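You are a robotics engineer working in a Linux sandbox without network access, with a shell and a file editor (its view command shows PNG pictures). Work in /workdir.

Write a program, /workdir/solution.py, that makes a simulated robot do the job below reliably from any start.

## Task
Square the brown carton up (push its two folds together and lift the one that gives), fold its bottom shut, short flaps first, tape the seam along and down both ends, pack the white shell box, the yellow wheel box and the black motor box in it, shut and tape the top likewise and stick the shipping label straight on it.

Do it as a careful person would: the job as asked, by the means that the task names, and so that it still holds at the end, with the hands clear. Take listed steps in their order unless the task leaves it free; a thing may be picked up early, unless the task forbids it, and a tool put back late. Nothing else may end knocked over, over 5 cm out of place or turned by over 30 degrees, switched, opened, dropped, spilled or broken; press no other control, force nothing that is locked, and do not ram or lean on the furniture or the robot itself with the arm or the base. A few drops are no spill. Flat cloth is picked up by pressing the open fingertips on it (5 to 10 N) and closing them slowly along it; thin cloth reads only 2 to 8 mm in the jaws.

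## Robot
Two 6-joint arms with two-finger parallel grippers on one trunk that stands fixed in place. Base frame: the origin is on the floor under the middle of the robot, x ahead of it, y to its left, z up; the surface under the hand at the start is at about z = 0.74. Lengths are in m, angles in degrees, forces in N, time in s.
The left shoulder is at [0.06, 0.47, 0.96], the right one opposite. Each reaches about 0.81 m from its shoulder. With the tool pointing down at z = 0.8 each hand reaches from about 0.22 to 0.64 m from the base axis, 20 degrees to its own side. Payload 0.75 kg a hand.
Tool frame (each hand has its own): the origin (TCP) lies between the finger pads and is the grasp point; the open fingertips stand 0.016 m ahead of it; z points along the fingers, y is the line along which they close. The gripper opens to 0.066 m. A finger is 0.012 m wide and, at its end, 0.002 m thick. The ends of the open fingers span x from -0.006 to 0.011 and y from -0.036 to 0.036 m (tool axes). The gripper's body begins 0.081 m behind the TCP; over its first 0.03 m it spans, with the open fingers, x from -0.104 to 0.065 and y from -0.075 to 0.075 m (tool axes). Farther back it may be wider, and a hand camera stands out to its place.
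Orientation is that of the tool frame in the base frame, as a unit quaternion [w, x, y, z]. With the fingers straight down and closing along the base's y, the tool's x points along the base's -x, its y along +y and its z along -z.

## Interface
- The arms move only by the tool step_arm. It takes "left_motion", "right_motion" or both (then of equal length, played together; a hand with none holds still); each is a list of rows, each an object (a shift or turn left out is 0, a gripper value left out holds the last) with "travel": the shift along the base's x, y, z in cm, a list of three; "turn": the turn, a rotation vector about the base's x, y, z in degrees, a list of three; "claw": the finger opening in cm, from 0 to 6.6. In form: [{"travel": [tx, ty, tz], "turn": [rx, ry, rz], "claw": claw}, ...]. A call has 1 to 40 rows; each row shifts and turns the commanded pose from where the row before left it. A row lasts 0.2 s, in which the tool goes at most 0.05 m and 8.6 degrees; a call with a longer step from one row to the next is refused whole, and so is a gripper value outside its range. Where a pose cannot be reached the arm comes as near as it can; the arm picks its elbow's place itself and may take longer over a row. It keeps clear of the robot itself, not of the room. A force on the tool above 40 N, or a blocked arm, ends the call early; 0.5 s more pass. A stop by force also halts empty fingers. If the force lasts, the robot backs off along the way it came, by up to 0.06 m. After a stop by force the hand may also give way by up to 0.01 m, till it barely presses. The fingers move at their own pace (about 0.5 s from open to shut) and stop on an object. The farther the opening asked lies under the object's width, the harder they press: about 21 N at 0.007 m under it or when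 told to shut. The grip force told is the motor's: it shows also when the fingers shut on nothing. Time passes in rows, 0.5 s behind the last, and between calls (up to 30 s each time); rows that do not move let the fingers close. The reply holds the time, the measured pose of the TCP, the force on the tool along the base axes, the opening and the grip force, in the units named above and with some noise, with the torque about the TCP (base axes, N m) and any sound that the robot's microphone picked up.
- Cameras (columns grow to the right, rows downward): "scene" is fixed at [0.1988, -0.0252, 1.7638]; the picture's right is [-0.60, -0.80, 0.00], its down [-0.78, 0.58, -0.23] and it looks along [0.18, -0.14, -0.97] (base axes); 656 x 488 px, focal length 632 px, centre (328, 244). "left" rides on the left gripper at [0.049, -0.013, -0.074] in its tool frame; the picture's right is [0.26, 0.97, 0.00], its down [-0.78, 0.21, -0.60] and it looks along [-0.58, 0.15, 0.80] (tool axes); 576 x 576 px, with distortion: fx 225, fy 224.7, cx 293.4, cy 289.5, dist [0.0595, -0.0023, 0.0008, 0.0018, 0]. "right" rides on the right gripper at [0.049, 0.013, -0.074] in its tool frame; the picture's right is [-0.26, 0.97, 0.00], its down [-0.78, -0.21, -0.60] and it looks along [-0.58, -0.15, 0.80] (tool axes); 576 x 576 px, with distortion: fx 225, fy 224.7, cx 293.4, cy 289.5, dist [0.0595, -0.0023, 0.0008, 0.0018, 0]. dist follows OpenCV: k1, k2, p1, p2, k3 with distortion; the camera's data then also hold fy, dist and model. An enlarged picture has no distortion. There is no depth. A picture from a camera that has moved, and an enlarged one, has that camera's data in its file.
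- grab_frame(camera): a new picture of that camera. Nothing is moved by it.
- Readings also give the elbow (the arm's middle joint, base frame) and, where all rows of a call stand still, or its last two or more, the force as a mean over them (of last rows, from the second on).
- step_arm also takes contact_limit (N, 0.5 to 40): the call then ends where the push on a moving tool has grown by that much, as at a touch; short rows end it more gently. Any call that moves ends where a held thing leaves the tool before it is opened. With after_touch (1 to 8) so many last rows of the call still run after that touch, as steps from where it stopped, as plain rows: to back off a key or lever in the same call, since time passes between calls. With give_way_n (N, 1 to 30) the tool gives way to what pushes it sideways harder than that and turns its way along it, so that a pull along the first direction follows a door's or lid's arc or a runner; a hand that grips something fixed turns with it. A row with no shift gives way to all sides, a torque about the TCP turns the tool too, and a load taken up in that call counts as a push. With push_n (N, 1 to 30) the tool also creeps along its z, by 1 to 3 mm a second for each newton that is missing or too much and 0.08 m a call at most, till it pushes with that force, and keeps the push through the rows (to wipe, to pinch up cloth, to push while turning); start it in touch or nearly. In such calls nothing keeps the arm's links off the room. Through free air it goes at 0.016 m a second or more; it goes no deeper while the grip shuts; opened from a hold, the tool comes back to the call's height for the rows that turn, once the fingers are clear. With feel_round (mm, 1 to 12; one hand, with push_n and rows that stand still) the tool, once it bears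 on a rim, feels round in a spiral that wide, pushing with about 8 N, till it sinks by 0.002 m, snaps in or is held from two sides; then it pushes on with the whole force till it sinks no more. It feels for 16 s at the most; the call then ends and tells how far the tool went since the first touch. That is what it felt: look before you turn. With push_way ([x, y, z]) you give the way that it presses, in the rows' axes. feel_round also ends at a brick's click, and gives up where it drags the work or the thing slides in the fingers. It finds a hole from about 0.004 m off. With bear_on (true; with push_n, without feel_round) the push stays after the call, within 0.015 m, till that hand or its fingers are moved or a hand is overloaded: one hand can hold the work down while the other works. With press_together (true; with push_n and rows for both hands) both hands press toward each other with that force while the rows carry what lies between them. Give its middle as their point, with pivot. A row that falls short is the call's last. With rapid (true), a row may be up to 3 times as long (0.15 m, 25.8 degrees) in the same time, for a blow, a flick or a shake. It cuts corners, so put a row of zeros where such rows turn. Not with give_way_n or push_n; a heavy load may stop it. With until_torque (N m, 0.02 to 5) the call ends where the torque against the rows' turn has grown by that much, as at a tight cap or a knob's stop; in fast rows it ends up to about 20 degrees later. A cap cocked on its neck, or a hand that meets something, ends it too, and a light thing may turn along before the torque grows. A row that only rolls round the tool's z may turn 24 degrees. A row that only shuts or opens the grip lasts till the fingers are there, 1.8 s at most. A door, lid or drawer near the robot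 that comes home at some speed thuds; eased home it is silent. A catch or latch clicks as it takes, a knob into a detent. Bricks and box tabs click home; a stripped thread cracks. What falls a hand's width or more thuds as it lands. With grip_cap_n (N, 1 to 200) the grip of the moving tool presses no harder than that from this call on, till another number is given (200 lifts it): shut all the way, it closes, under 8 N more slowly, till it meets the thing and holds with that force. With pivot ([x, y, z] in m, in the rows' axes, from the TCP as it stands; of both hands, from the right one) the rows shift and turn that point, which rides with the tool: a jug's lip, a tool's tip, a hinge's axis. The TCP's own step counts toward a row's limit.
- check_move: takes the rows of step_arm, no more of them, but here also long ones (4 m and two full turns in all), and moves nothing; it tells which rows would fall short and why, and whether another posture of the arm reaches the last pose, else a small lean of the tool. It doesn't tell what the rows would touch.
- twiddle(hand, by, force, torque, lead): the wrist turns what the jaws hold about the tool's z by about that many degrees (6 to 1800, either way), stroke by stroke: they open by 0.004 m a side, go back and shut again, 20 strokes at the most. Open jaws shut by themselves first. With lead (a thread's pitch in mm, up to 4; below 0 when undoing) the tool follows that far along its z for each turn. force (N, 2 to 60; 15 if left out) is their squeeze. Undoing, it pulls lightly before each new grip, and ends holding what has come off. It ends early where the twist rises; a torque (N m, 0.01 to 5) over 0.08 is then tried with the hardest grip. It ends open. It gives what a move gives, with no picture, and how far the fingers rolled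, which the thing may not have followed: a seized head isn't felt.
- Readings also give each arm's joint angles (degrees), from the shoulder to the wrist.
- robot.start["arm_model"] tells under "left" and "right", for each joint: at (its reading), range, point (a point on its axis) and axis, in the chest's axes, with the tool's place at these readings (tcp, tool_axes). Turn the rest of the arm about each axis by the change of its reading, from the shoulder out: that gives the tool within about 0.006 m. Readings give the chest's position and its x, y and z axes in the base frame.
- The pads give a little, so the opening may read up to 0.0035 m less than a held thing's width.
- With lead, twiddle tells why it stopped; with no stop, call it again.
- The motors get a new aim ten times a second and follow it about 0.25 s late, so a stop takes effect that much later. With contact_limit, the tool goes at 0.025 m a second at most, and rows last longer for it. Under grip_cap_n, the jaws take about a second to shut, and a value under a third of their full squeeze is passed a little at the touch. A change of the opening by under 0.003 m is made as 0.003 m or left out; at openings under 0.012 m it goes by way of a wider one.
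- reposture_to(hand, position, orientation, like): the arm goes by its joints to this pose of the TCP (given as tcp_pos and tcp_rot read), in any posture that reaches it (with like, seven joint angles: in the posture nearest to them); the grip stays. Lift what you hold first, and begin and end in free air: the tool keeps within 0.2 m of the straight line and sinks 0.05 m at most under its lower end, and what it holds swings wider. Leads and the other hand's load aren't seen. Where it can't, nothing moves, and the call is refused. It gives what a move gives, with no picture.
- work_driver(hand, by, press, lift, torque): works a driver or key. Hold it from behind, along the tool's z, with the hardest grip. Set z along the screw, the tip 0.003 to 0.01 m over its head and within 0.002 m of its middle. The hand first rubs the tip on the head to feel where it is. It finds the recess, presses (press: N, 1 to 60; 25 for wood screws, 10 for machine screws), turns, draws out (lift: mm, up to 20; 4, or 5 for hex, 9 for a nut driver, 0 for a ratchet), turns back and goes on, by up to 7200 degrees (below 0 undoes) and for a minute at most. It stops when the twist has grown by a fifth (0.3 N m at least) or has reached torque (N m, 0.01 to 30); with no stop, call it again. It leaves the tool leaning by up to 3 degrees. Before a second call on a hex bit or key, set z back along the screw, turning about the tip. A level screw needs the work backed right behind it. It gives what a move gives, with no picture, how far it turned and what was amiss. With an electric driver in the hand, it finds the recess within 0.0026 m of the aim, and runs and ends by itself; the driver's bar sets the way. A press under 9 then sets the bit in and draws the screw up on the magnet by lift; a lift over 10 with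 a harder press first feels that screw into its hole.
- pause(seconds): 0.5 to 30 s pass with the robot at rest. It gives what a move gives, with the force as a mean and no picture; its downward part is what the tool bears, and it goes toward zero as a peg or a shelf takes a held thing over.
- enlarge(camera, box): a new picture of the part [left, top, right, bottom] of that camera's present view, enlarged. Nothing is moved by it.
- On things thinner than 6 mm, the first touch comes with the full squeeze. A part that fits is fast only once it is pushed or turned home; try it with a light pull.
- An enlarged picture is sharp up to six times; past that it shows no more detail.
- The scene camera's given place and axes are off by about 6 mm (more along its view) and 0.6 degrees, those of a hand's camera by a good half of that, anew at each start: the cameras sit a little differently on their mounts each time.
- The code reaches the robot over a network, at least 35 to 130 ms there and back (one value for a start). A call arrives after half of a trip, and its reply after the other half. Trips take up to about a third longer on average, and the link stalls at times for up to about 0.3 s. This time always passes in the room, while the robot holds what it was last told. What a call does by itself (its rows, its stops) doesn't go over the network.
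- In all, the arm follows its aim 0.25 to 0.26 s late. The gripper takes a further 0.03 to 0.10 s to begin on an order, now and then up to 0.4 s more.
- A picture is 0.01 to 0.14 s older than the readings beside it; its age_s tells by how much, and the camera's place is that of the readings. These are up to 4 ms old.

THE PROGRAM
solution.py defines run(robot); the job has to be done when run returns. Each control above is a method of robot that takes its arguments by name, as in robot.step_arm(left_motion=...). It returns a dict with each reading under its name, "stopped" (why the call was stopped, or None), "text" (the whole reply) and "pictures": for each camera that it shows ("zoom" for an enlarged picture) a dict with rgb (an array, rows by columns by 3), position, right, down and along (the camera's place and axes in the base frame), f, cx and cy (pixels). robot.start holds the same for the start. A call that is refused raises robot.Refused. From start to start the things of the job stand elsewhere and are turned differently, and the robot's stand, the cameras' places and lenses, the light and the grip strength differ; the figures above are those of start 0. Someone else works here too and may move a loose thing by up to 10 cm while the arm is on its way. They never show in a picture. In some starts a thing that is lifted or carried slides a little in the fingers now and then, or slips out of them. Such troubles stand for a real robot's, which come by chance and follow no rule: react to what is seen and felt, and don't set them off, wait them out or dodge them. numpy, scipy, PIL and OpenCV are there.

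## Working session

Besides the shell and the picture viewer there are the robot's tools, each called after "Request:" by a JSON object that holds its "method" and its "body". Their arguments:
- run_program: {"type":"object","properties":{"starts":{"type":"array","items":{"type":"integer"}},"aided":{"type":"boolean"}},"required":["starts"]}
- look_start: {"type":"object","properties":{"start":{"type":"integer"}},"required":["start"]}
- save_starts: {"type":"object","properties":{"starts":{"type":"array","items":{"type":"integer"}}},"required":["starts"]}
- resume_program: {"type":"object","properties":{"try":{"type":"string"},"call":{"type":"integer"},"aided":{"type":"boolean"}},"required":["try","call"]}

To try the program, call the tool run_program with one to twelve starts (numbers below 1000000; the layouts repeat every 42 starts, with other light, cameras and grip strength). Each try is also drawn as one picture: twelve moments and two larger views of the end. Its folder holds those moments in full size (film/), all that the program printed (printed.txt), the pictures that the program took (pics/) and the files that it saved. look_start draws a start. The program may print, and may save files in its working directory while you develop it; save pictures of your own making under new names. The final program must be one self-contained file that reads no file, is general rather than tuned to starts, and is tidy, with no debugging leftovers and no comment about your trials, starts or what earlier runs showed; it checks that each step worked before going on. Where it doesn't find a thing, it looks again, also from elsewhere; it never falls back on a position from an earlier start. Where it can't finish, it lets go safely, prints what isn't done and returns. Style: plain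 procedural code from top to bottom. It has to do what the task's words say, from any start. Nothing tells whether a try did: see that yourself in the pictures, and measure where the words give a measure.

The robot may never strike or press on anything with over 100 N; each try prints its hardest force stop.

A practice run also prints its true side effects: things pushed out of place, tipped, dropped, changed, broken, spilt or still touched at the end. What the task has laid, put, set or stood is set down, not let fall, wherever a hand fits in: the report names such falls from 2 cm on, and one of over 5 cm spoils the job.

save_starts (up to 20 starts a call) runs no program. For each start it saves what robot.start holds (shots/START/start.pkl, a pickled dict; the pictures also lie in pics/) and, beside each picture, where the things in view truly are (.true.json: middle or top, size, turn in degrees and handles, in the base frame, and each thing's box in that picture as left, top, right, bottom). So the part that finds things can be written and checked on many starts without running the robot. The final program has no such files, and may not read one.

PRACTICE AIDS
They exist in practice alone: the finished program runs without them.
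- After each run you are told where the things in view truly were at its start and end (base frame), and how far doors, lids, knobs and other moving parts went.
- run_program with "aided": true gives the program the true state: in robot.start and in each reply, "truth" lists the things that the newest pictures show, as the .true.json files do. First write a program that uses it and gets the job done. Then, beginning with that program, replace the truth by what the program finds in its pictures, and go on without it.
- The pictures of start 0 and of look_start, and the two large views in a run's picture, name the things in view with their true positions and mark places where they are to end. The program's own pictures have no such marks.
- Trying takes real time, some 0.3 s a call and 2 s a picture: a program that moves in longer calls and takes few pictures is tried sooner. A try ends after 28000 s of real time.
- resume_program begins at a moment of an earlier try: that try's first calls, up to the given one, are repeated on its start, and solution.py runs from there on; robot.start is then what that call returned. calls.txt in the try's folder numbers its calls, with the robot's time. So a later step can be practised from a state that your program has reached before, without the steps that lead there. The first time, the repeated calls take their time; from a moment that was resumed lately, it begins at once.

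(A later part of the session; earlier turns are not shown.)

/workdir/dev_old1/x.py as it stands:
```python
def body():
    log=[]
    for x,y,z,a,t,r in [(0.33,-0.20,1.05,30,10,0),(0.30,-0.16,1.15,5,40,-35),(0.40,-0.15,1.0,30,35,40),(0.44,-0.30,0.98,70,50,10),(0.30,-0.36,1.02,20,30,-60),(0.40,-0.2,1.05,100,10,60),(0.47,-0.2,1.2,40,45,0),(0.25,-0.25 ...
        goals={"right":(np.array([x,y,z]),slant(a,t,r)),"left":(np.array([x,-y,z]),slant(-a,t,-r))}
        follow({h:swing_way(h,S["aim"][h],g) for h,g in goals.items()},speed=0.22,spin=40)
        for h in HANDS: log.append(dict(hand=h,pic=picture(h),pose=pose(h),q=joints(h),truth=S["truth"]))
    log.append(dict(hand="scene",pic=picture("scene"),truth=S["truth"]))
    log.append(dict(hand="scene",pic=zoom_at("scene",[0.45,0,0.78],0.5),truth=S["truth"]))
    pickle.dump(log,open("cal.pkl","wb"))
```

```bash
cd /workdir; ls dev; cat dev/mk.sh; wc -l dev/*.py; cat dev/x.py
```

```text
boxes.py
cal.py
calt.py
close.py
core.py
dbg.py
dry.py
flat.py
geo.py
gundbg.py
ident.py
ik.py
kin.py
logs.py
mk.sh
out
plan.py
sheet.py
stubs.py
t.py
tools.py
v.sh
x.py
x_tape.py
#!/bin/bash
# usage: mk.sh parts...   -> solution.py
cd /workdir; out=solution.py; : > $out
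for p in "$@"; do cat dev/$p.py >> $out; echo >> $out; done
python3 -c "import ast;ast.parse(open('/workdir/solution.py').read())"
   98 dev/boxes.py
  139 dev/cal.py
   22 dev/calt.py
   33 dev/close.py
  294 dev/core.py
  168 dev/dbg.py
   34 dev/dry.py
   22 dev/flat.py
   56 dev/geo.py
   28 dev/gundbg.py
   23 dev/ident.py
    9 dev/ik.py
   52 dev/kin.py
   21 dev/logs.py
   89 dev/plan.py
   15 dev/sheet.py
   37 dev/stubs.py
   10 dev/t.py
   30 dev/tools.py
   25 dev/x.py
   41 dev/x_tape.py
 1246 total
RESUME=0
def body():
    dev_calibrate(); dev_survey(); mark("surveyed")
    for name in ("white","yellow","black"):
        print(name,park_box(name),S["last"]["t"])
    rest("left"); mark("parked")
    m,a=find_flat(); gun=S["things"]["gun"]["centre"]; dx,dy=gun[0]-0.384,gun[1]+0.6
    goal=np.array([0.33+0.6*dx,max(-0.2,-0.25+dy),TABLE]); drag_flat(m,a,goal,7); rest("right")
    m,a=find_flat(); print("drag",goal,m,bearing(a)); mark("dragged"); b=across(a)
    out={"left":-a,"right":a}; R={"left":leaning(-a,38,b),"right":leaning(a,38,-b)}
    fold={h:m+0.186*out[h]-0.01*b for h in HANDS}
    for h in HANDS: print(h,solve_arm(h,fold[h]-R[h]@TIP,R[h]),room((fold[h]+0.015*out[h]-R[h]@TIP,R[h],0),others()))
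    travel({h:(fold[h]+0.015*out[h]+0.02*UP-R[h]@TIP,R[h],0.0) for h in HANDS})
    follow({h:[pushing(h,fold[h]+0.015*out[h]-0.002*UP,R[h],-5*UP)] for h in HANDS},speed=0.06)
    z={h:tip_of(h)[2] for h in HANDS}; print("table",z,force("left"),force("right")); mark("touch")
    for dz in (0.0065,0.004,0.009):
        m,a=find_flat(); fold={h:level(m+0.186*out[h]-0.01*b,z[h]) for h in HANDS}; untrim(*HANDS)
        follow({"left":[pushing("left",fold["left"]+0.005*out["left"],R["left"],-4*UP)],"right":[pushing("right",fold["right"]+0.012*a+dz*UP,R["right"],0*UP)]}); settle("right",tolerance=0.0007,tries=3)
        print("dz",dz,"got %.4f"%(tip_of("right")[2]-z["right"]))
        for F,up in ((3,0),(8,0.002),(14,0.005),(20,0.009),(26,0.013),(32,0.015)):
            follow({"left":[pushing("left",fold["left"]+0.003*out["left"],R["left"],F*a-6*UP)],"right":[pushing("right",fold["right"]-0.003*a+(dz+up)*UP,R["right"],-F*a+0.5*UP)]},speed=0.05)
            th=theta(); print("  F",F,"th",th,"gap %.4f"%np.linalg.norm(tip_of("right")-tip_of("left")),"z %.4f %.4f"%(tip_of("left")[2]-z["left"],tip_of("right")[2]-z["right"]),force("left").round(),force("right").round(),S["last"]["stopped"] or "")
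            if th and th>4.5: break
        follow({"left":[pushing("left",fold["left"]+0.01*out["left"],R["left"],-3*UP)],"right":[pushing("right",fold["right"]+0.01*a+(dz+0.004)*UP,R["right"],0*UP)]},speed=0.06)
        follow({"right":[pushing("right",fold["right"]+0.01*a+0.04*UP,R["right"],0*UP),pushing("right",fold["right"]-0.03*a+0.04*UP,R["right"],0*UP),pushing("right",fold["right"]-0.03*a+0.01*UP,R["right"],-5*UP),pushing("right",fold["right"]-0.03*a+0.04*UP,R["right"],0*UP),pushing("right",fold["right"]+0.02*a+0.03*UP,R["right"],0*UP)]},speed=0.1); print("  flat again",theta())
```

```bash
cd /workdir; cat dev/core.py dev/kin.py dev/plan.py
```

```text
import math
import numpy as np
import cv2
from scipy.spatial.transform import Rotation

HANDS = ("left", "right")
UP = np.array([0.0, 0.0, 1.0])
S = {}  # the robot, its last readings and the poses that it was last told


def unit(v):
    v = np.asarray(v, float)
    return v / np.linalg.norm(v)


def rot(axis, degrees):
    return Rotation.from_rotvec(unit(axis) * math.radians(degrees)).as_matrix()


def rotvec(R):
    return np.degrees(Rotation.from_matrix(R).as_rotvec())


def from_rotvec(v):
    return Rotation.from_rotvec(np.radians(v)).as_matrix()


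def tool_axes(z, y):
    """Tool orientation with the fingers along z, closing along y as nearly as may be."""
    z = unit(z)
    y = unit(np.asarray(y, float) - z * np.dot(y, z))
    return np.column_stack([np.cross(y, z), y, z])


def heading(degrees):
    return np.array([math.cos(math.radians(degrees)), math.sin(math.radians(degrees)), 0.0])


def bearing(v):
    return math.degrees(math.atan2(v[1], v[0]))


def slant(toward, tilt, roll=0.0):
    """Tool orientation that points down, tilted toward a bearing; unrolled, the fingers close level."""
    return rot(UP, toward) @ rot([0, 1, 0], 180 - tilt) @ rot(UP, roll)


DOWN = tool_axes([0, 0, -1], [0, 1, 0])


def note(reply):
    if "left_tcp_pos" in reply:
        S["last"] = reply
    if "truth" in reply:
        S["truth"] = reply["truth"]
    return reply


def read_pose(hand):
    w, x, y, z = S["last"][hand + "_tcp_rot"]
    return np.array(S["last"][hand + "_tcp_pos"]), Rotation.from_quat([x, y, z, w]).as_matrix()


def pose(hand):
    """The true pose of a tool: the reading, corrected for the errors of the joints' zeros."""
    (p, R), (q, Q) = arm_pose(hand, joints(hand)), arm_pose(hand, joints(hand) + S["errors"][hand][6:])
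    position, axes = read_pose(hand)
    return q + Q @ R.T @ (position - p), Q @ R.T @ axes


def force(hand):
    return np.array(S["last"][hand + "_ft_force"])


def opening(hand):
    return S["last"][hand + "_opening"]


def joints(hand):
    return np.delete(S["last"][hand + "_joint angles"], 2)


def begin(robot):
    S.clear()
    S["robot"] = robot
    note(robot.start)
    S["errors"] = {"left": np.zeros(12), "right": np.zeros(12), "scene": np.zeros(6)}
    S["aim"] = {h: pose(h) for h in HANDS}
    S["told"] = {h: read_pose(h) for h in HANDS}
    S["rub"] = {h: np.zeros(6) for h in HANDS}
    S["trim"] = {h: np.zeros(3) for h in HANDS}
    S["bent"] = {h: None for h in HANDS}


def between(start, end, share):
    return start[0] + (end[0] - start[0]) * share, from_rotvec(rotvec(end[1] @ start[1].T) * share) @ start[1]


def flipped(hand):
    """Whether the wrist is bent upward."""
    return joints(hand)[4] < 0


def command_for(hand, p, R, flip=None):
    """The pose to ask for, so that the arm gets to the wanted one in spite of its friction and sag."""
    p = p + S["trim"][hand]
    q = solve_arm(hand, p, R, flipped(hand) if flip is None else flip)
    if q is None:
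        return p, R
    if S["bent"][hand] is not None:
        step = (q - S["bent"][hand] + 180) % 360 - 180
        S["rub"][hand] = np.clip(S["rub"][hand] + step / 0.1, -1, 1)
    S["bent"][hand] = q
    upper, fore = math.cos(math.radians(90 - UPPER_BEND - q[1])), math.cos(math.radians(90 - q[1] - q[2]))
    ahead = R[:, 2] @ heading(q[0] if hand == "right" else -q[0])
    sag = np.array([0, 1.2 * upper + 0.85 * fore + 0.2 * ahead, 0.35 * fore, 0, 0.1 * ahead, 0])
    return arm_pose(hand, q - S["errors"][hand][6:] + FRICTION * S["rub"][hand] - sag)


def follow(ways, speed=0.16, spin=36.0, claw=None, **options):
    """Leads the hands through lists of poses (with an opening, if it is to change); tells why it ended early."""
    hands = list(ways)
    told = {h: [S["told"][h]] for h in hands}
    widths = {h: {0: claw[h]} if h in (claw or {}) else {} for h in hands}
    at = {h: S["aim"][h] for h in hands}
    for places in zip(*ways.values()):
        ends = {h: (np.asarray(place[0], float), place[1]) for h, place in zip(hands, places)}
        widths = {h: {**widths[h], len(told[h]) - 1: place[2]} if len(place) > 2 else widths[h]
                  for h, place in zip(hands, places)}
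        n = max(steps(at[h], ends[h], 0.2 * speed, 0.2 * spin) for h in hands)
        for i in range(1, n + 1):
            goal = {h: command_for(h, *between(at[h], ends[h], i / n)) for h in hands}
            parts = max(steps(told[h][-1], goal[h], 0.049, 8.5) for h in hands)
            for h in hands:
                told[h] += [between(told[h][-1], goal[h], j / parts) for j in range(1, parts + 1)]
        at = ends
    rows = {h: [{"travel": [float(v) for v in (q - p) * 100], "turn": [float(v) for v in rotvec(Q @ R.T)]}
                for (p, R), (q, Q) in zip(told[h], told[h][1:])] for h in hands}
    for h in hands:
        for k, width in widths[h].items():
            rows[h][k]["claw"] = float(width) * 100
    for first in range(0, len(rows[hands[0]]), 40):
        reply = note(S["robot"].step_arm(**{h + "_motion": rows[h][first:first + 40] for h in hands}, **options))
        if reply["stopped"] or "out of reach" in reply["text"]:
            for h in HANDS if reply["stopped"] else hands:
                S["aim"][h], S["told"][h] = pose(h), read_pose(h)
                S["trim"][h] = np.zeros(3)
            return reply["stopped"] or "out of reach"
    for h in hands:
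        S["aim"][h], S["told"][h] = at[h], told[h][-1]
    return None


def steps(start, end, length, angle):
    return max(1, math.ceil(np.linalg.norm(end[0] - start[0]) / length - 1e-6),
               math.ceil(np.linalg.norm(rotvec(end[1] @ start[1].T)) / angle - 1e-6))


def go(hand, p=None, R=None, claw=None, **options):
    p = S["aim"][hand][0] if p is None else p
    R = S["aim"][hand][1] if R is None else R
    return follow({hand: [(p, R)]}, claw=None if claw is None else {hand: claw}, **options)


def shift(hand, by, **options):
    return go(hand, S["aim"][hand][0] + np.asarray(by, float), **options)


def grip(hand, width, **options):
    note(S["robot"].step_arm(**{hand + "_motion": [{"claw": width * 100}, {}, {}, {}]}, **options))
    return opening(hand)


def raw_view(camera, box=None):
    """A new picture, or an enlarged part of one, with the camera's place as it is told."""
    if box is None:
        pic = note(S["robot"].grab_frame(camera=camera))["pictures"][camera]
    else:
        pic = note(S["robot"].enlarge(camera=camera, box=[int(v) for v in box]))["pictures"]["zoom"]
    pic = {key: np.array(value) if isinstance(value, list) else value for key, value in pic.items()}
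    return {"camera": camera, "pic": pic, "joints": None if camera == "scene" else joints(camera)}


def corrected(view):
    position, turn = camera_error(view, S["errors"])
    return {**view["pic"], "position": position, **{k: turn @ view["pic"][k] for k in ("right", "down", "along")}}


def picture(camera, box=None):
    return corrected(raw_view(camera, box))


def project(pic, points):
    d = np.asarray(points, float) - pic["position"]
    depth = np.maximum(d @ pic["along"], 1e-3)
    x, y = d @ pic["right"] / depth, d @ pic["down"] / depth
    if "dist" in pic:
        k1, k2, p1, p2, k3 = pic["dist"]
        r2 = np.minimum(x * x + y * y, 8.0)
        s = 1 + r2 * (k1 + r2 * (k2 + r2 * k3))
        x, y = (x * s + 2 * p1 * x * y + p2 * (r2 + 2 * x * x), y * s + p1 * (r2 + 2 * y * y) + 2 * p2 * x * y)
    return np.stack([pic["cx"] + pic["f"] * x, pic["cy"] + pic.get("fy", pic["f"]) * y], -1)


def rays(pic, pixels):
    pixels = np.asarray(pixels, float)
    u = (pixels[..., 0] - pic["cx"]) / pic["f"]
    v = (pixels[..., 1] - pic["cy"]) / pic.get("fy", pic["f"])
    x, y = u, v
    if "dist" in pic:
        k1, k2, p1, p2, k3 = pic["dist"]
        for _ in range(12):
            r2 = x * x + y * y
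            s = 1 + r2 * (k1 + r2 * (k2 + r2 * k3))
            x, y = ((u - 2 * p1 * x * y - p2 * (r2 + 2 * x * x)) / s, (v - p1 * (r2 + 2 * y * y) - 2 * p2 * x * y) / s)
    return x[..., None] * pic["right"] + y[..., None] * pic["down"] + pic["along"]


def on_level(pic, pixels, z):
    d = rays(pic, pixels)
    return pic["position"] + d * ((z - pic["position"][2]) / d[..., 2])[..., None]


def miss(hand):
    """How far the hand stands from where it is wanted."""
    return pose(hand)[0] - S["aim"][hand][0]


def settle(*hands, tolerance=0.0015, tries=2):
    """In free air: trims the commands till the hands really stand where they are wanted."""
    for _ in range(tries):
        off = [h for h in hands if np.linalg.norm(miss(h)) > tolerance]
        for h in off:
            S["trim"][h] = np.clip(S["trim"][h] - 0.9 * miss(h), -0.025, 0.025)
        if not off or follow({h: [S["aim"][h]] for h in off}):
            return


def reach(hand, p, R=None, **options):
    stopped = go(hand, p, R, **options)
    if not stopped:
        settle(hand)
    return stopped


def claws(**widths):
    rows = {h + "_motion": [{"claw": w * 100}, {}, {}] for h, w in widths.items()}
    note(S["robot"].step_arm(**rows))


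def swing_way(hand, start, end, parts=8):
    """A straight way between two poses on which the wrist turns the way round that its joints allow."""
    q0, q1 = solve_arm(hand, *start, flipped(hand)), solve_arm(hand, *end, flipped(hand))
    if q0 is None or q1 is None:
        return [between(start, end, (i + 1) / parts) for i in range(parts)]
    shares = np.arange(1, parts + 1) / parts
    return [(start[0] + (end[0] - start[0]) * s, arm_pose(hand, q0 + (q1 - q0) * s)[1]) for s in shares]


def swing(goals, **options):
    """Takes the hands through free air to these poses."""
    claw = {h: goal[2] for h, goal in goals.items() if len(goal) > 2}
    stopped = follow({h: swing_way(h, S["aim"][h], goal[:2]) for h, goal in goals.items()}, claw=claw, **options)
    if not stopped:
        settle(*goals)
    return stopped


def lead(ways, gain=0.8, **options):
    """Like follow, against a load: after each pose the commands are trimmed by what the hands fell short."""
    for places in zip(*ways.values()):
        stopped = follow({h: [place] for h, place in zip(ways, places)}, **options)
        if stopped:
            return stopped
        for h in ways:
            S["trim"][h] = np.clip(S["trim"][h] - gain * miss(h), -0.035, 0.035)
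    return None


def untrim(*hands):
    for h in hands:
        S["trim"][h] = np.zeros(3)


def reposture(hand, p, R, flip=False):
    """Moves an arm by its joints, also to the other side of the wrist's dead centre."""
    untrim(hand)
    told = command_for(hand, np.asarray(p, float), R, flip)
    x, y, z, w = Rotation.from_matrix(told[1]).as_quat()
    like = np.insert(solve_arm(hand, *told, flip), 2, 0.0)
    reply = note(S["robot"].reposture_to(hand=hand, position=[float(v) for v in told[0]],
                                         orientation=[float(v) for v in (w, x, y, z)], like=[float(v) for v in like]))
    S["aim"][hand], S["told"][hand] = (np.asarray(p, float), R), told
    return reply["stopped"]


SHOULDER = {"left": np.array([0.06, 0.47, 0.96]), "right": np.array([0.06, -0.47, 0.96])}
UPPER_ARM, UPPER_BEND, FOREARM, HAND_LENGTH = 0.3059, 11.15, 0.3, 0.1997
FRICTION = np.array([0.18, 0.8, 0.45, 0.21, 0.28, 0.2])  # degrees by which each joint trails its command
YIELD = np.array([0.25, 0.22, 0.3, 1.3, 0.55, 5.5])  # degrees by which each joint gives per N m
RANGES = np.array([[-175, 175], [-104, 70], [2, 178], [-175, 175], [-105, 126], [-175, 175]], float)


def solve_arm(hand, p, R, flip=False):
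    """The six joint angles for a tool pose, or None where the wrist is out of reach."""
    side = 1 if hand == "right" else -1
    d = np.asarray(p) - HAND_LENGTH * R[:, 2] - SHOULDER[hand]
    span = np.linalg.norm(d)
    if not 0.05 < span < UPPER_ARM + FOREARM - 1e-4:
        return None
    pan = math.degrees(math.atan2(d[1], d[0]))
    rise = math.degrees(math.asin(d[2] / span))
    upper = rise + math.degrees(math.acos((UPPER_ARM ** 2 + span ** 2 - FOREARM ** 2) / (2 * UPPER_ARM * span)))
    fore = rise - math.degrees(math.acos((FOREARM ** 2 + span ** 2 - UPPER_ARM ** 2) / (2 * FOREARM * span)))
    lean = 90 - UPPER_BEND - upper
    M = (rot(UP, pan) @ rot([0, 1, 0], -fore)).T @ R
    bend = math.degrees(math.acos(np.clip(M[0, 2], -1, 1)))
    roll = math.degrees(math.atan2(M[1, 2], -M[2, 2]))
    if flip:
        bend, roll = -bend, roll - math.copysign(180, roll)
    N = (rot([1, 0, 0], roll) @ rot([0, 1, 0], bend)).T @ M
    twist = math.degrees(math.atan2(N[2, 1], N[1, 1]))
    return np.array([side * pan, lean, 90 - fore - lean, side * roll, bend, side * twist])


def arm_pose(hand, q):
    side = 1 if hand == "right" else -1
    pan = side * q[0]
    upper, fore = math.radians(90 - UPPER_BEND - q[1]), math.radians(90 - q[1] - q[2])
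    out = UPPER_ARM * math.cos(upper) + FOREARM * math.cos(fore)
    up = UPPER_ARM * math.sin(upper) + FOREARM * math.sin(fore)
    R = (rot(UP, pan) @ rot([0, 1, 0], -math.degrees(fore)) @ rot([1, 0, 0], side * q[3]) @ rot([0, 1, 0], q[4])
         @ rot([1, 0, 0], side * q[5]) @ rot([0, 1, 0], 90))
    return SHOULDER[hand] + out * heading(pan) + up * UP + HAND_LENGTH * R[:, 2], R


def exerting(hand, p, R, *loads):
    """The pose to aim at, so that the soft arm stands at this one while it exerts forces at points (tool axes)."""
    q = solve_arm(hand, p, R, flipped(hand))
    if q is None:
        return p, R
    torques = np.zeros(6)
    for joint, step in enumerate(np.eye(6) * 0.01):
        moved, turned = arm_pose(hand, q + step)
        torques[joint] = sum(push @ (moved - p + (turned - R) @ point) for push, point in loads) / math.radians(0.01)
    return arm_pose(hand, q + YIELD * torques)


PLATFORM = {"centre": np.array([-0.02, 0.0, 0.803]), "yaw": 0.0, "size": np.array([0.4, 1.2, 0.06])}
TABLE = 0.74
REST = {"left": (np.array([0.3, 0.42, 1.1]), slant(0, 10)), "right": (np.array([0.3, -0.42, 1.1]), slant(0, 10))}


def sin(degrees):
    return math.sin(math.radians(degrees))


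def cos(degrees):
    return math.cos(math.radians(degrees))


def across(v):
    return np.cross(UP, v)


def level(point, z):
    return np.array([point[0], point[1], z])


def block(xs, ys, zs):
    return np.array([[x, y, z] for z in zs for y in ys for x in xs])


def hand_bodies(width):
    """The gripper's parts, each as eight corners in the tool's axes."""
    bodies = [block((-0.018, 0.018), (-0.077, 0.077), (-0.097, -0.072)),
              block((0.046, 0.072), (-0.026, 0.026), (-0.088, -0.064)),
              block((-0.105, -0.03), (-0.023, 0.023), (-0.15, -0.102)),
              block((-0.035, 0.03), (-0.04, 0.04), (-0.24, -0.097))]
    for side in (1, -1):
        tip, knuckle, root = [block((-half, half), (side * width / 2, side * (width / 2 + thick)), [z]) for half, thick, z
                              in ((0.007, 0.002, 0.016), (0.027, 0.024, -0.044), (0.027, 0.024, -0.072))]
        bodies += [np.vstack([tip, knuckle]), np.vstack([knuckle, root])]
    return bodies


def filled(corners, n=5):
    """Points all through a body of eight corners."""
    ends = np.stack([np.linspace(1, 0, n), np.linspace(0, 1, n)], 1)
    return np.einsum("ia,jb,kc,abcx->ijkx", ends, ends, ends, corners.reshape(2, 2, 2, 3)).reshape(-1, 3)


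def distance_to(thing, points):
    outside = np.abs((points - thing["centre"]) @ rot(UP, thing["yaw"])) - thing["size"] / 2
    return np.linalg.norm(np.maximum(outside, 0), axis=-1) + np.minimum(outside.max(-1), 0)


def room(place, things):
    """The least gap between a hand, at a pose and opening, and these things."""
    p, R, width = place
    points = p + np.vstack([filled(body) for body in hand_bodies(width)]) @ R.T
    return min(distance_to(thing, points).min() for thing in [PLATFORM, *things])


def ease(hand, p, R):
    """How well an arm can take a pose: 1 with room to spare, under 0 not at all."""
    q = solve_arm(hand, p, R)
    if q is None:
        return -1.0
    span = np.linalg.norm(p - HAND_LENGTH * R[:, 2] - SHOULDER[hand])
    return min(1.0, (0.595 - span) / 0.04, (min((q - RANGES[:, 0]).min(), (RANGES[:, 1] - q).min()) - 5) / 15,
               (q[4] - 12) / 15)


def others(*names):
    return [thing for name, thing in S["things"].items() if name not in names]


def travel(goals, height=1.0):
    """Takes the hands up, over whatever stands on the table, and down to these poses."""
    def above(place):
        return level(place[0], max(place[0][2], height)), *place[1:]

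    rises = {hand: above(S["aim"][hand]) for hand in goals}
    untrim(*goals)
    claw = {hand: goal[2] for hand, goal in goals.items() if len(goal) > 2}
    ways = {hand: [rises[hand]] + swing_way(hand, rises[hand], above(goal)[:2]) + [goal[:2]] for hand, goal in goals.items()}
    stopped = follow(ways, claw=claw, speed=0.22, spin=42)
    if not stopped:
        settle(*goals)
    return stopped


def rest(*hands):
    travel({hand: REST[hand] for hand in hands})
```

```bash
cd /workdir; cat dev/close.py dev/boxes.py dev/flat.py dev/stubs.py dev/dbg.py
```

```text
def fingertip(tip, R, side, width):
    """The tool pose that puts the tip of the finger on the given side at a point."""
    outward = R[:, 1] * np.sign(R[:, 1] @ side)
    return np.asarray(tip) - 0.016 * R[:, 2] - (width / 2 + 0.001) * outward, R, width


def leaning(out, tilt, camera):
    """Fingers one behind the other along out, the hand leaning outward, its camera on the given side."""
    z = -out * math.sin(math.radians(tilt)) - UP * math.cos(math.radians(tilt))
    R = tool_axes(z, out)
    return R if R[:, 0] @ camera > 0 else tool_axes(z, -out)


def flap_way(hinge, out, R, width, angles, radius=0.054, lead=0.008):
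    """Poses in which the outer finger's pad folds a flap in by these angles."""
    way = []
    for angle in angles:
        s, c = math.sin(math.radians(angle)), math.cos(math.radians(angle))
        depth = lead * np.clip(angle / 25, 0, 1) - 0.002
        way.append(fingertip(hinge + radius * (UP * c - out * s) - depth * (UP * s + out * c), R, out, width))
    return way


def lifted(place, by):
    return (place[0] + by, *place[1:])


def straddle(rim, along, side, reach, inset, roll, width, height, tilt=48):
    """Left hand from the near end: one fingertip on the short flap, the other outside the long flap on that side."""
    R = slant(bearing(along), tilt, roll * np.sign(np.cross(UP, along) @ side))
    return fingertip(rim + (reach - 0.108) * along + (0.072 - inset) * side + height * UP, R, -UP, width)


BOX_SIZES = {"white": np.array([0.16, 0.05, 0.068]), "yellow": np.array([0.112, 0.032, 0.03]),
             "black": np.array([0.058, 0.042, 0.036])}
PARKING = {"white": (0.08, 0.26), "yellow": (0.11, 0.17), "black": (-0.01, 0.16)}
RELAY = (0.08, 0.04)  # where both arms reach
GENTLE = 7  # the white box is crushed by a full grip


def holds(box):
    """Ways to take a box by its sides: the tool's place and axes in the box's own axes, and what each costs."""
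    depth = 0.022 if box["size"][2] > 0.05 else 0.016
    for tilt in (0, 12, -12, 24, -24, 36, -36):
        for roll in (0, 180):
            R = slant(0, tilt, roll)
            yield (box["size"][2] / 2 - depth) * UP - 0.016 * R[:, 2], R, abs(tilt) / 100


def held_at(box, hold):
    turn = rot(UP, box["yaw"])
    return box["centre"] + turn @ hold[0], turn @ hold[1]


def plan_move(name, goals, hands=HANDS, obstacles=()):
    """The hand and hold that suit best for taking a box to one of these goals."""
    box, best = S["things"][name], None
    around = others(name)
    for hand in hands:
        for hold in holds(box):
            p, R = held_at(box, hold)
            first = min(ease(hand, p, R), ease(hand, p + 0.1 * UP, R), room((p, R, 0.066), around) / 0.012)
            for goal in goals if first > 0 else []:
                q, Q = held_at(goal, hold)
                second = min(ease(hand, q, Q), ease(hand, q + 0.1 * UP, Q),
                             room((q, Q, box["size"][1] + 0.008), around + list(obstacles)) / 0.006)
                worth = min(first, second) - hold[2] - goal.get("cost", 0) - 0.2 * (hand == "right")
                if second > 0 and (best is None or worth > best[0]):
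                    best = worth, hand, hold, goal
    return best and best[1:]


def take_box(name, goals, **options):
    """Grips and lifts a box; tells the hand, the hold and the goal, or None."""
    for _ in range(4):
        plan = plan_move(name, goals, **options)
        if plan is None:
            return None
        hand, hold, goal = plan
        box = S["things"][name]
        p, R = held_at(box, hold)
        travel({hand: (p + 0.075 * UP, R, 0.066)})
        seen = find_box(name, hand)
        if seen is None:
            return None
        if np.linalg.norm(seen["centre"] - box["centre"]) > 0.015 or abs(sin(seen["yaw"] - box["yaw"])) > 0.15:
            continue
        p, R = held_at(seen, hold)
        follow({hand: [(p + 0.045 * UP, R), (p, R)]}, speed=0.1)
        if abs(miss(hand)[2]) < 0.007:
            settle(hand)
            if abs(grip(hand, 0.0, grip_cap_n=GENTLE) - box["size"][1]) < 0.005:
                shift(hand, 0.03 * UP, speed=0.08)
                return plan
        grip(hand, 0.066)
        shift(hand, 0.08 * UP)
    return None


def put_box(name, hand, hold, goal, height):
    """Carries the box in the hand to its goal and sets it down; tells whether it was still there."""
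    p, R = held_at(goal, hold)
    width = goal["size"][1]
    travel({hand: (p + 0.025 * UP, R)}, height)
    there = opening(hand) > width - 0.008
    if there:
        go(hand, p - 0.003 * UP, speed=0.06)
        S["things"][name] = goal
    grip(hand, min(width + 0.012, 0.066), grip_cap_n=200)
    shift(hand, 0.06 * UP, speed=0.1)
    return there


def park_box(name):
    """Sets a box aside on the robot's platform."""
    size = BOX_SIZES[name]

    def goals(spot):
        centre = np.array([*spot, PLATFORM["centre"][2] + (PLATFORM["size"][2] + size[2]) / 2])
        return [{"centre": centre, "yaw": yaw, "size": size} for yaw in (0, 180)]

    if plan_move(name, goals(PARKING[name]), ["left"]) is None:
        rest("left")
        plan = take_box(name, goals(RELAY), hands=["right"])
        if not (plan and put_box(name, *plan, 1.0)):
            return False
        rest("right")
    plan = take_box(name, goals(PARKING[name]), hands=["left"])
    return plan and put_box(name, *plan, 1.0)


TIP = np.array([0.0, 0.0, 0.016])


def tip_of(hand):
    p, R = pose(hand)
    return p + R @ TIP


def pushing(hand, tip, R, push):
    """The pose to aim at, so that the shut fingertips stand at a point and exert a force there."""
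    return exerting(hand, tip - R @ TIP, R, (np.asarray(push, float), TIP))


def drag_flat(middle, along, goal, press):
    R = slant(45, 12)
    start, end = [level(point - 0.02 * along, TABLE + 0.012) for point in (middle, goal)]
    travel({"right": (start + 0.02 * UP - R @ TIP, R, 0.0)})
    follow({"right": [pushing("right", start, R, -press * UP),
                      pushing("right", end, R, -press * UP + 0.4 * press * unit(end - start))]}, speed=0.08)
    go("right", *pushing("right", end + 0.03 * UP, R, [0, 0, 0]))

TRUE_NAMES={"white":"white shell box","yellow":"yellow wheel box","black":"black motor box","feeder":"label feeder","gun":"red tape gun"}
def look_for(name,cams=("scene","right","left")):
    for cam in cams:
        raw_view(cam)
        if any(t["name"]==name for t in S["truth"]): return T(name)
    return None
def find_box(name,hand):
    t=look_for(TRUE_NAMES[name],(hand,"scene"))
    if t is None: return None
    yaw=t["yaw"]; old=S["things"].get(name)
    if old is not None and cd(yaw-old["yaw"])<0: yaw+=180
    S["things"][name]={"centre":np.array(t["centre"]),"yaw":yaw,"size":BOX_SIZES[name]}
    return S["things"][name]
def dev_calibrate():
    key="%.4f_%.4f_%.4f"%tuple(S["robot"].start["left_tcp_pos"]); f="/workdir/dev/out/calcache/%s.pkl"%key
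    if os.path.exists(f): S["errors"]=pickle.load(open(f,"rb"))["errors"]; print("cached cal",key)
    else:
        views,doubt=calibrate(); raw_view("scene"); pickle.dump(dict(errors=S["errors"],views=views,doubt=doubt,truth=S["truth"]),open("cal_%s.pkl"%key,"wb"))
    for h in HANDS: S["aim"][h]=pose(h); S["bent"][h]=None
    rest(*HANDS)
    for h in HANDS: reposture(h,*REST[h])
def dev_survey():
    S["things"]={}
    for cam in ("scene","left","right"):
        raw_view(cam)
        for k,n in TRUE_NAMES.items():
            if any(t["name"]==n for t in S["truth"]):
                t=T(n); size=BOX_SIZES.get(k,{"feeder":np.array([0.12,0.17,0.08]),"gun":np.array([0.32,0.13,0.06])}.get(k))
                S["things"][k]={"centre":np.array(t["centre"]),"yaw":t["yaw"],"size":size}
    print("survey",list(S["things"]))
def find_flat():
    t=look_for("brown carton"); a=heading(t["yaw"]); return level(np.array(t["centre"])+0.075*a,TABLE),a
def theta():
    raw_view("scene")
    for t in S["truth"]:
        if t["name"].endswith(" wall") and "now" in t and "front" not in t["name"]: return 180-t["now"] if "back" in t["name"] else t["now"]

np.set_printoptions(precision=3, suppress=True, linewidth=200)
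CAM_IN_TOOL = {"left": (np.array([0.049, -0.013, -0.074]), np.array([[0.26, 0.97, 0], [-0.78, 0.21, -0.6], [-0.58, 0.15, 0.8]])),
               "right": (np.array([0.049, 0.013, -0.074]), np.array([[-0.26, 0.97, 0], [-0.78, -0.21, -0.6], [-0.58, -0.15, 0.8]]))}


def dbg_cam(camera):
    if camera == "scene":
        if "scene_cam" not in S:
            pics = S["robot"].start.get("pictures", {})
            S["scene_cam"] = pics["scene"] if "scene" in pics else picture("scene")
        return S["scene_cam"], (656, 488)
    p, R = pose(camera)
    c, A = CAM_IN_TOOL[camera]
    return dict(position=p + R @ c, right=R @ A[0], down=R @ A[1], along=R @ A[2], f=225., cx=293., cy=289., dist=[.0595, -.0023, 0, 0, 0]), (576, 576)


def zoom_at(camera, point, size):
    pic, (w, h) = dbg_cam(camera)
    c = project(pic, point)
    half = size / 2 * pic["f"] / np.dot(np.asarray(point) - pic["position"], pic["along"])
    hx, hy = min(half * w / h, w / 2), min(half, h / 2)
    c = np.clip(c, [hx, hy], [w - hx, h - hy])
    box = [int(c[0] - hx), int(c[1] - hy), int(c[0] + hx), int(c[1] + hy)]
    return note(S["robot"].enlarge(camera=camera, box=box))["pictures"]["zoom"]


SHIFT=np.array([-0.005,0,0])
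def T(name):
    for t in S.get("truth", []):
        if t["name"] == name:
            t=dict(t)
            for k in ("centre","handles","pivot"):
                if k in t: t[k]=np.array(t[k])+SHIFT
            S.setdefault("seen", {})[name] = t
            return t
    return S.get("seen", {}).get(name)


def show(tag="", hands=HANDS):
    out = "%-14s t=%.1f" % (tag, S["last"]["t"])
    for h in hands:
        p, R = pose(h)
        a, A = S["aim"][h]
        out += " | %s p=%s e=%s r=%s F=%s o=%.4f" % (h[0], p, np.round((p - a) * 1000).astype(int), np.round(rotvec(R @ A.T), 1), np.round(force(h), 1), opening(h))
    print(out, S["last"]["stopped"] or "")


def carton_state(tag=""):
    out = []
    for t in S.get("truth", []):
        n = t["name"]
        if n == "brown carton":
            out.insert(0, "c=%s yaw=%s tilt=%s" % (t["centre"], t["yaw"], t["tilt"]))
        elif n.startswith("brown carton") and "now" in t:
            w = n.split()[2:]
            out.append("%s=%.1f" % ("".join(x[0] for x in w[:2]) if w[1] != "wall" else w[0][0] + "W", t["now"]))
    print("   ", tag, " ".join(out[:1] + sorted(out[1:])))


def sd(x): return math.sin(math.radians(x))
def cd(x): return math.cos(math.radians(x))
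def P(name): return np.array(T("brown carton " + name)["centre"])
def A_(name):
    t = T("brown carton " + name)
    return t["now"] if t else None


import pickle, glob, copy, os, sys
LOG = []


class Counted:
    def __init__(self, robot):
        self._r = robot
        self.start = robot.start
        self.Refused = robot.Refused
        self.n = 0

    def snap(self):
        if "last" in S and "aim" in S:
            keep = {k: v for k, v in S.items() if k not in ("robot", "last", "truth", "scene_cam")}
            LOG.append((self.n, S["last"]["t"], np.r_[S["last"]["left_tcp_pos"], S["last"]["right_tcp_pos"]], pickle.dumps(keep)))

    def __getattr__(self, name):
        f = getattr(self._r, name)
        def call(**kw):
            self.snap()
            r = f(**kw)
            self.n += 1
            text = r.get("text", "") if isinstance(r, dict) else str(r)
            open("texts.txt", "a").write("--- %d %s\n%s\n" % (self.n, name, text))
            if name not in ("grab_frame", "enlarge", "check_move"):
                odd = [l for l in text.splitlines() if not l.startswith(("t:", "left_", "right_", "chest", "truth", "stops so", "left joints", "right joints"))]
                if odd:
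                    print("  !! call", self.n, " / ".join(odd)[:220])
            return r
        return call


def mark(name):
    print("## MARK", name, "call", S["robot"].n, "t=%.1f" % S["last"]["t"])


def run(robot):
    r = Counted(robot)
    begin(r)
    t = robot.start["t"]
    if t > 0.5:
        here = np.r_[robot.start["left_tcp_pos"], robot.start["right_tcp_pos"]]
        best = None
        for f in glob.glob("/workdir/runs/*/aims.pkl"):
            for n, tt, pp, keep in pickle.load(open(f, "rb")):
                d = abs(tt - t) + 100 * np.linalg.norm(pp - here)
                if best is None or d < best[0] - 1e-9 or (d < best[0] + 1e-9 and f == best[3]):
                    best = (d, n, keep, f)
        if best and best[0] < 1.0:
            old = pickle.loads(best[2])
            if "told" not in old:
                old["told"] = old.pop("aim")
            S.update(old)
            if "errors" not in old:
                S["errors"]=pickle.load(open("/workdir/dev/out/cal31.pkl","rb"))[1]
                for h in HANDS:
                    q=solve_arm(h,*S["aim"][h],flipped(h)); S["aim"][h]=arm_pose(h,q+S["errors"][h][6:])
                    if S["bent"][h] is not None: S["bent"][h]=S["bent"][h]+S["errors"][h][6:]
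            r.n = globals().get("RESUME", best[1])
            print("restored", best[3][14:17], "call", best[1])
        else:
            print("no saved aim")
    try:
        body()
    finally:
        r.snap()
        pickle.dump(LOG, open("aims.pkl", "wb"))
        print("## END call", r.n)


def tube():
    """Standing carton from the truth: middle of the footprint, long-wall direction a, b, wall angle."""
    c = T("brown carton")
    a = rot(UP, c["yaw"])[:, 0]
    b = np.cross(UP, a)
    th = 90.0
    for t in S["truth"]:
        if t["name"].endswith(" wall") and "now" in t:
            th = 180 - t["now"] if "back" in t["name"] else t["now"]
    m = np.array(c["centre"]) + 0.0018 * b + 0.0715 * (a * cd(th) + b * sd(th))
    m[2] = 0.0
    return m, a, b, th


def st(t,hands=HANDS):
    print("%-9s"%t," ".join("%s e=%s F=%s"%(h[0],(miss(h)*1000).round().astype(int),force(h).round().astype(int)) for h in hands),end="")
    c=T("brown carton")
    if c is None: print(); return
    out=["c=%.3f,%.3f,%.3f y=%.0f t=%.0f"%(*c["centre"],c["yaw"],c["tilt"])]
    for n in FLAPS_SHOWN:
        f=T("brown carton "+n)
        if f and "now" in f and any(t["name"]==f["name"] for t in S["truth"]): out.append("%s=%.0f"%("".join(w[0] for w in n.split()[:2]),f["now"]))
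    print(" |"," ".join(out))
FLAPS_SHOWN=["left wall","left bottom flap","right bottom flap","front bottom flap","back bottom flap"]

def see(name):
    for cam in ("scene","right","left",None):
        if any(t["name"]==name for t in S.get("truth",[])): return True
        if cam: raw_view(cam)
    return False
```

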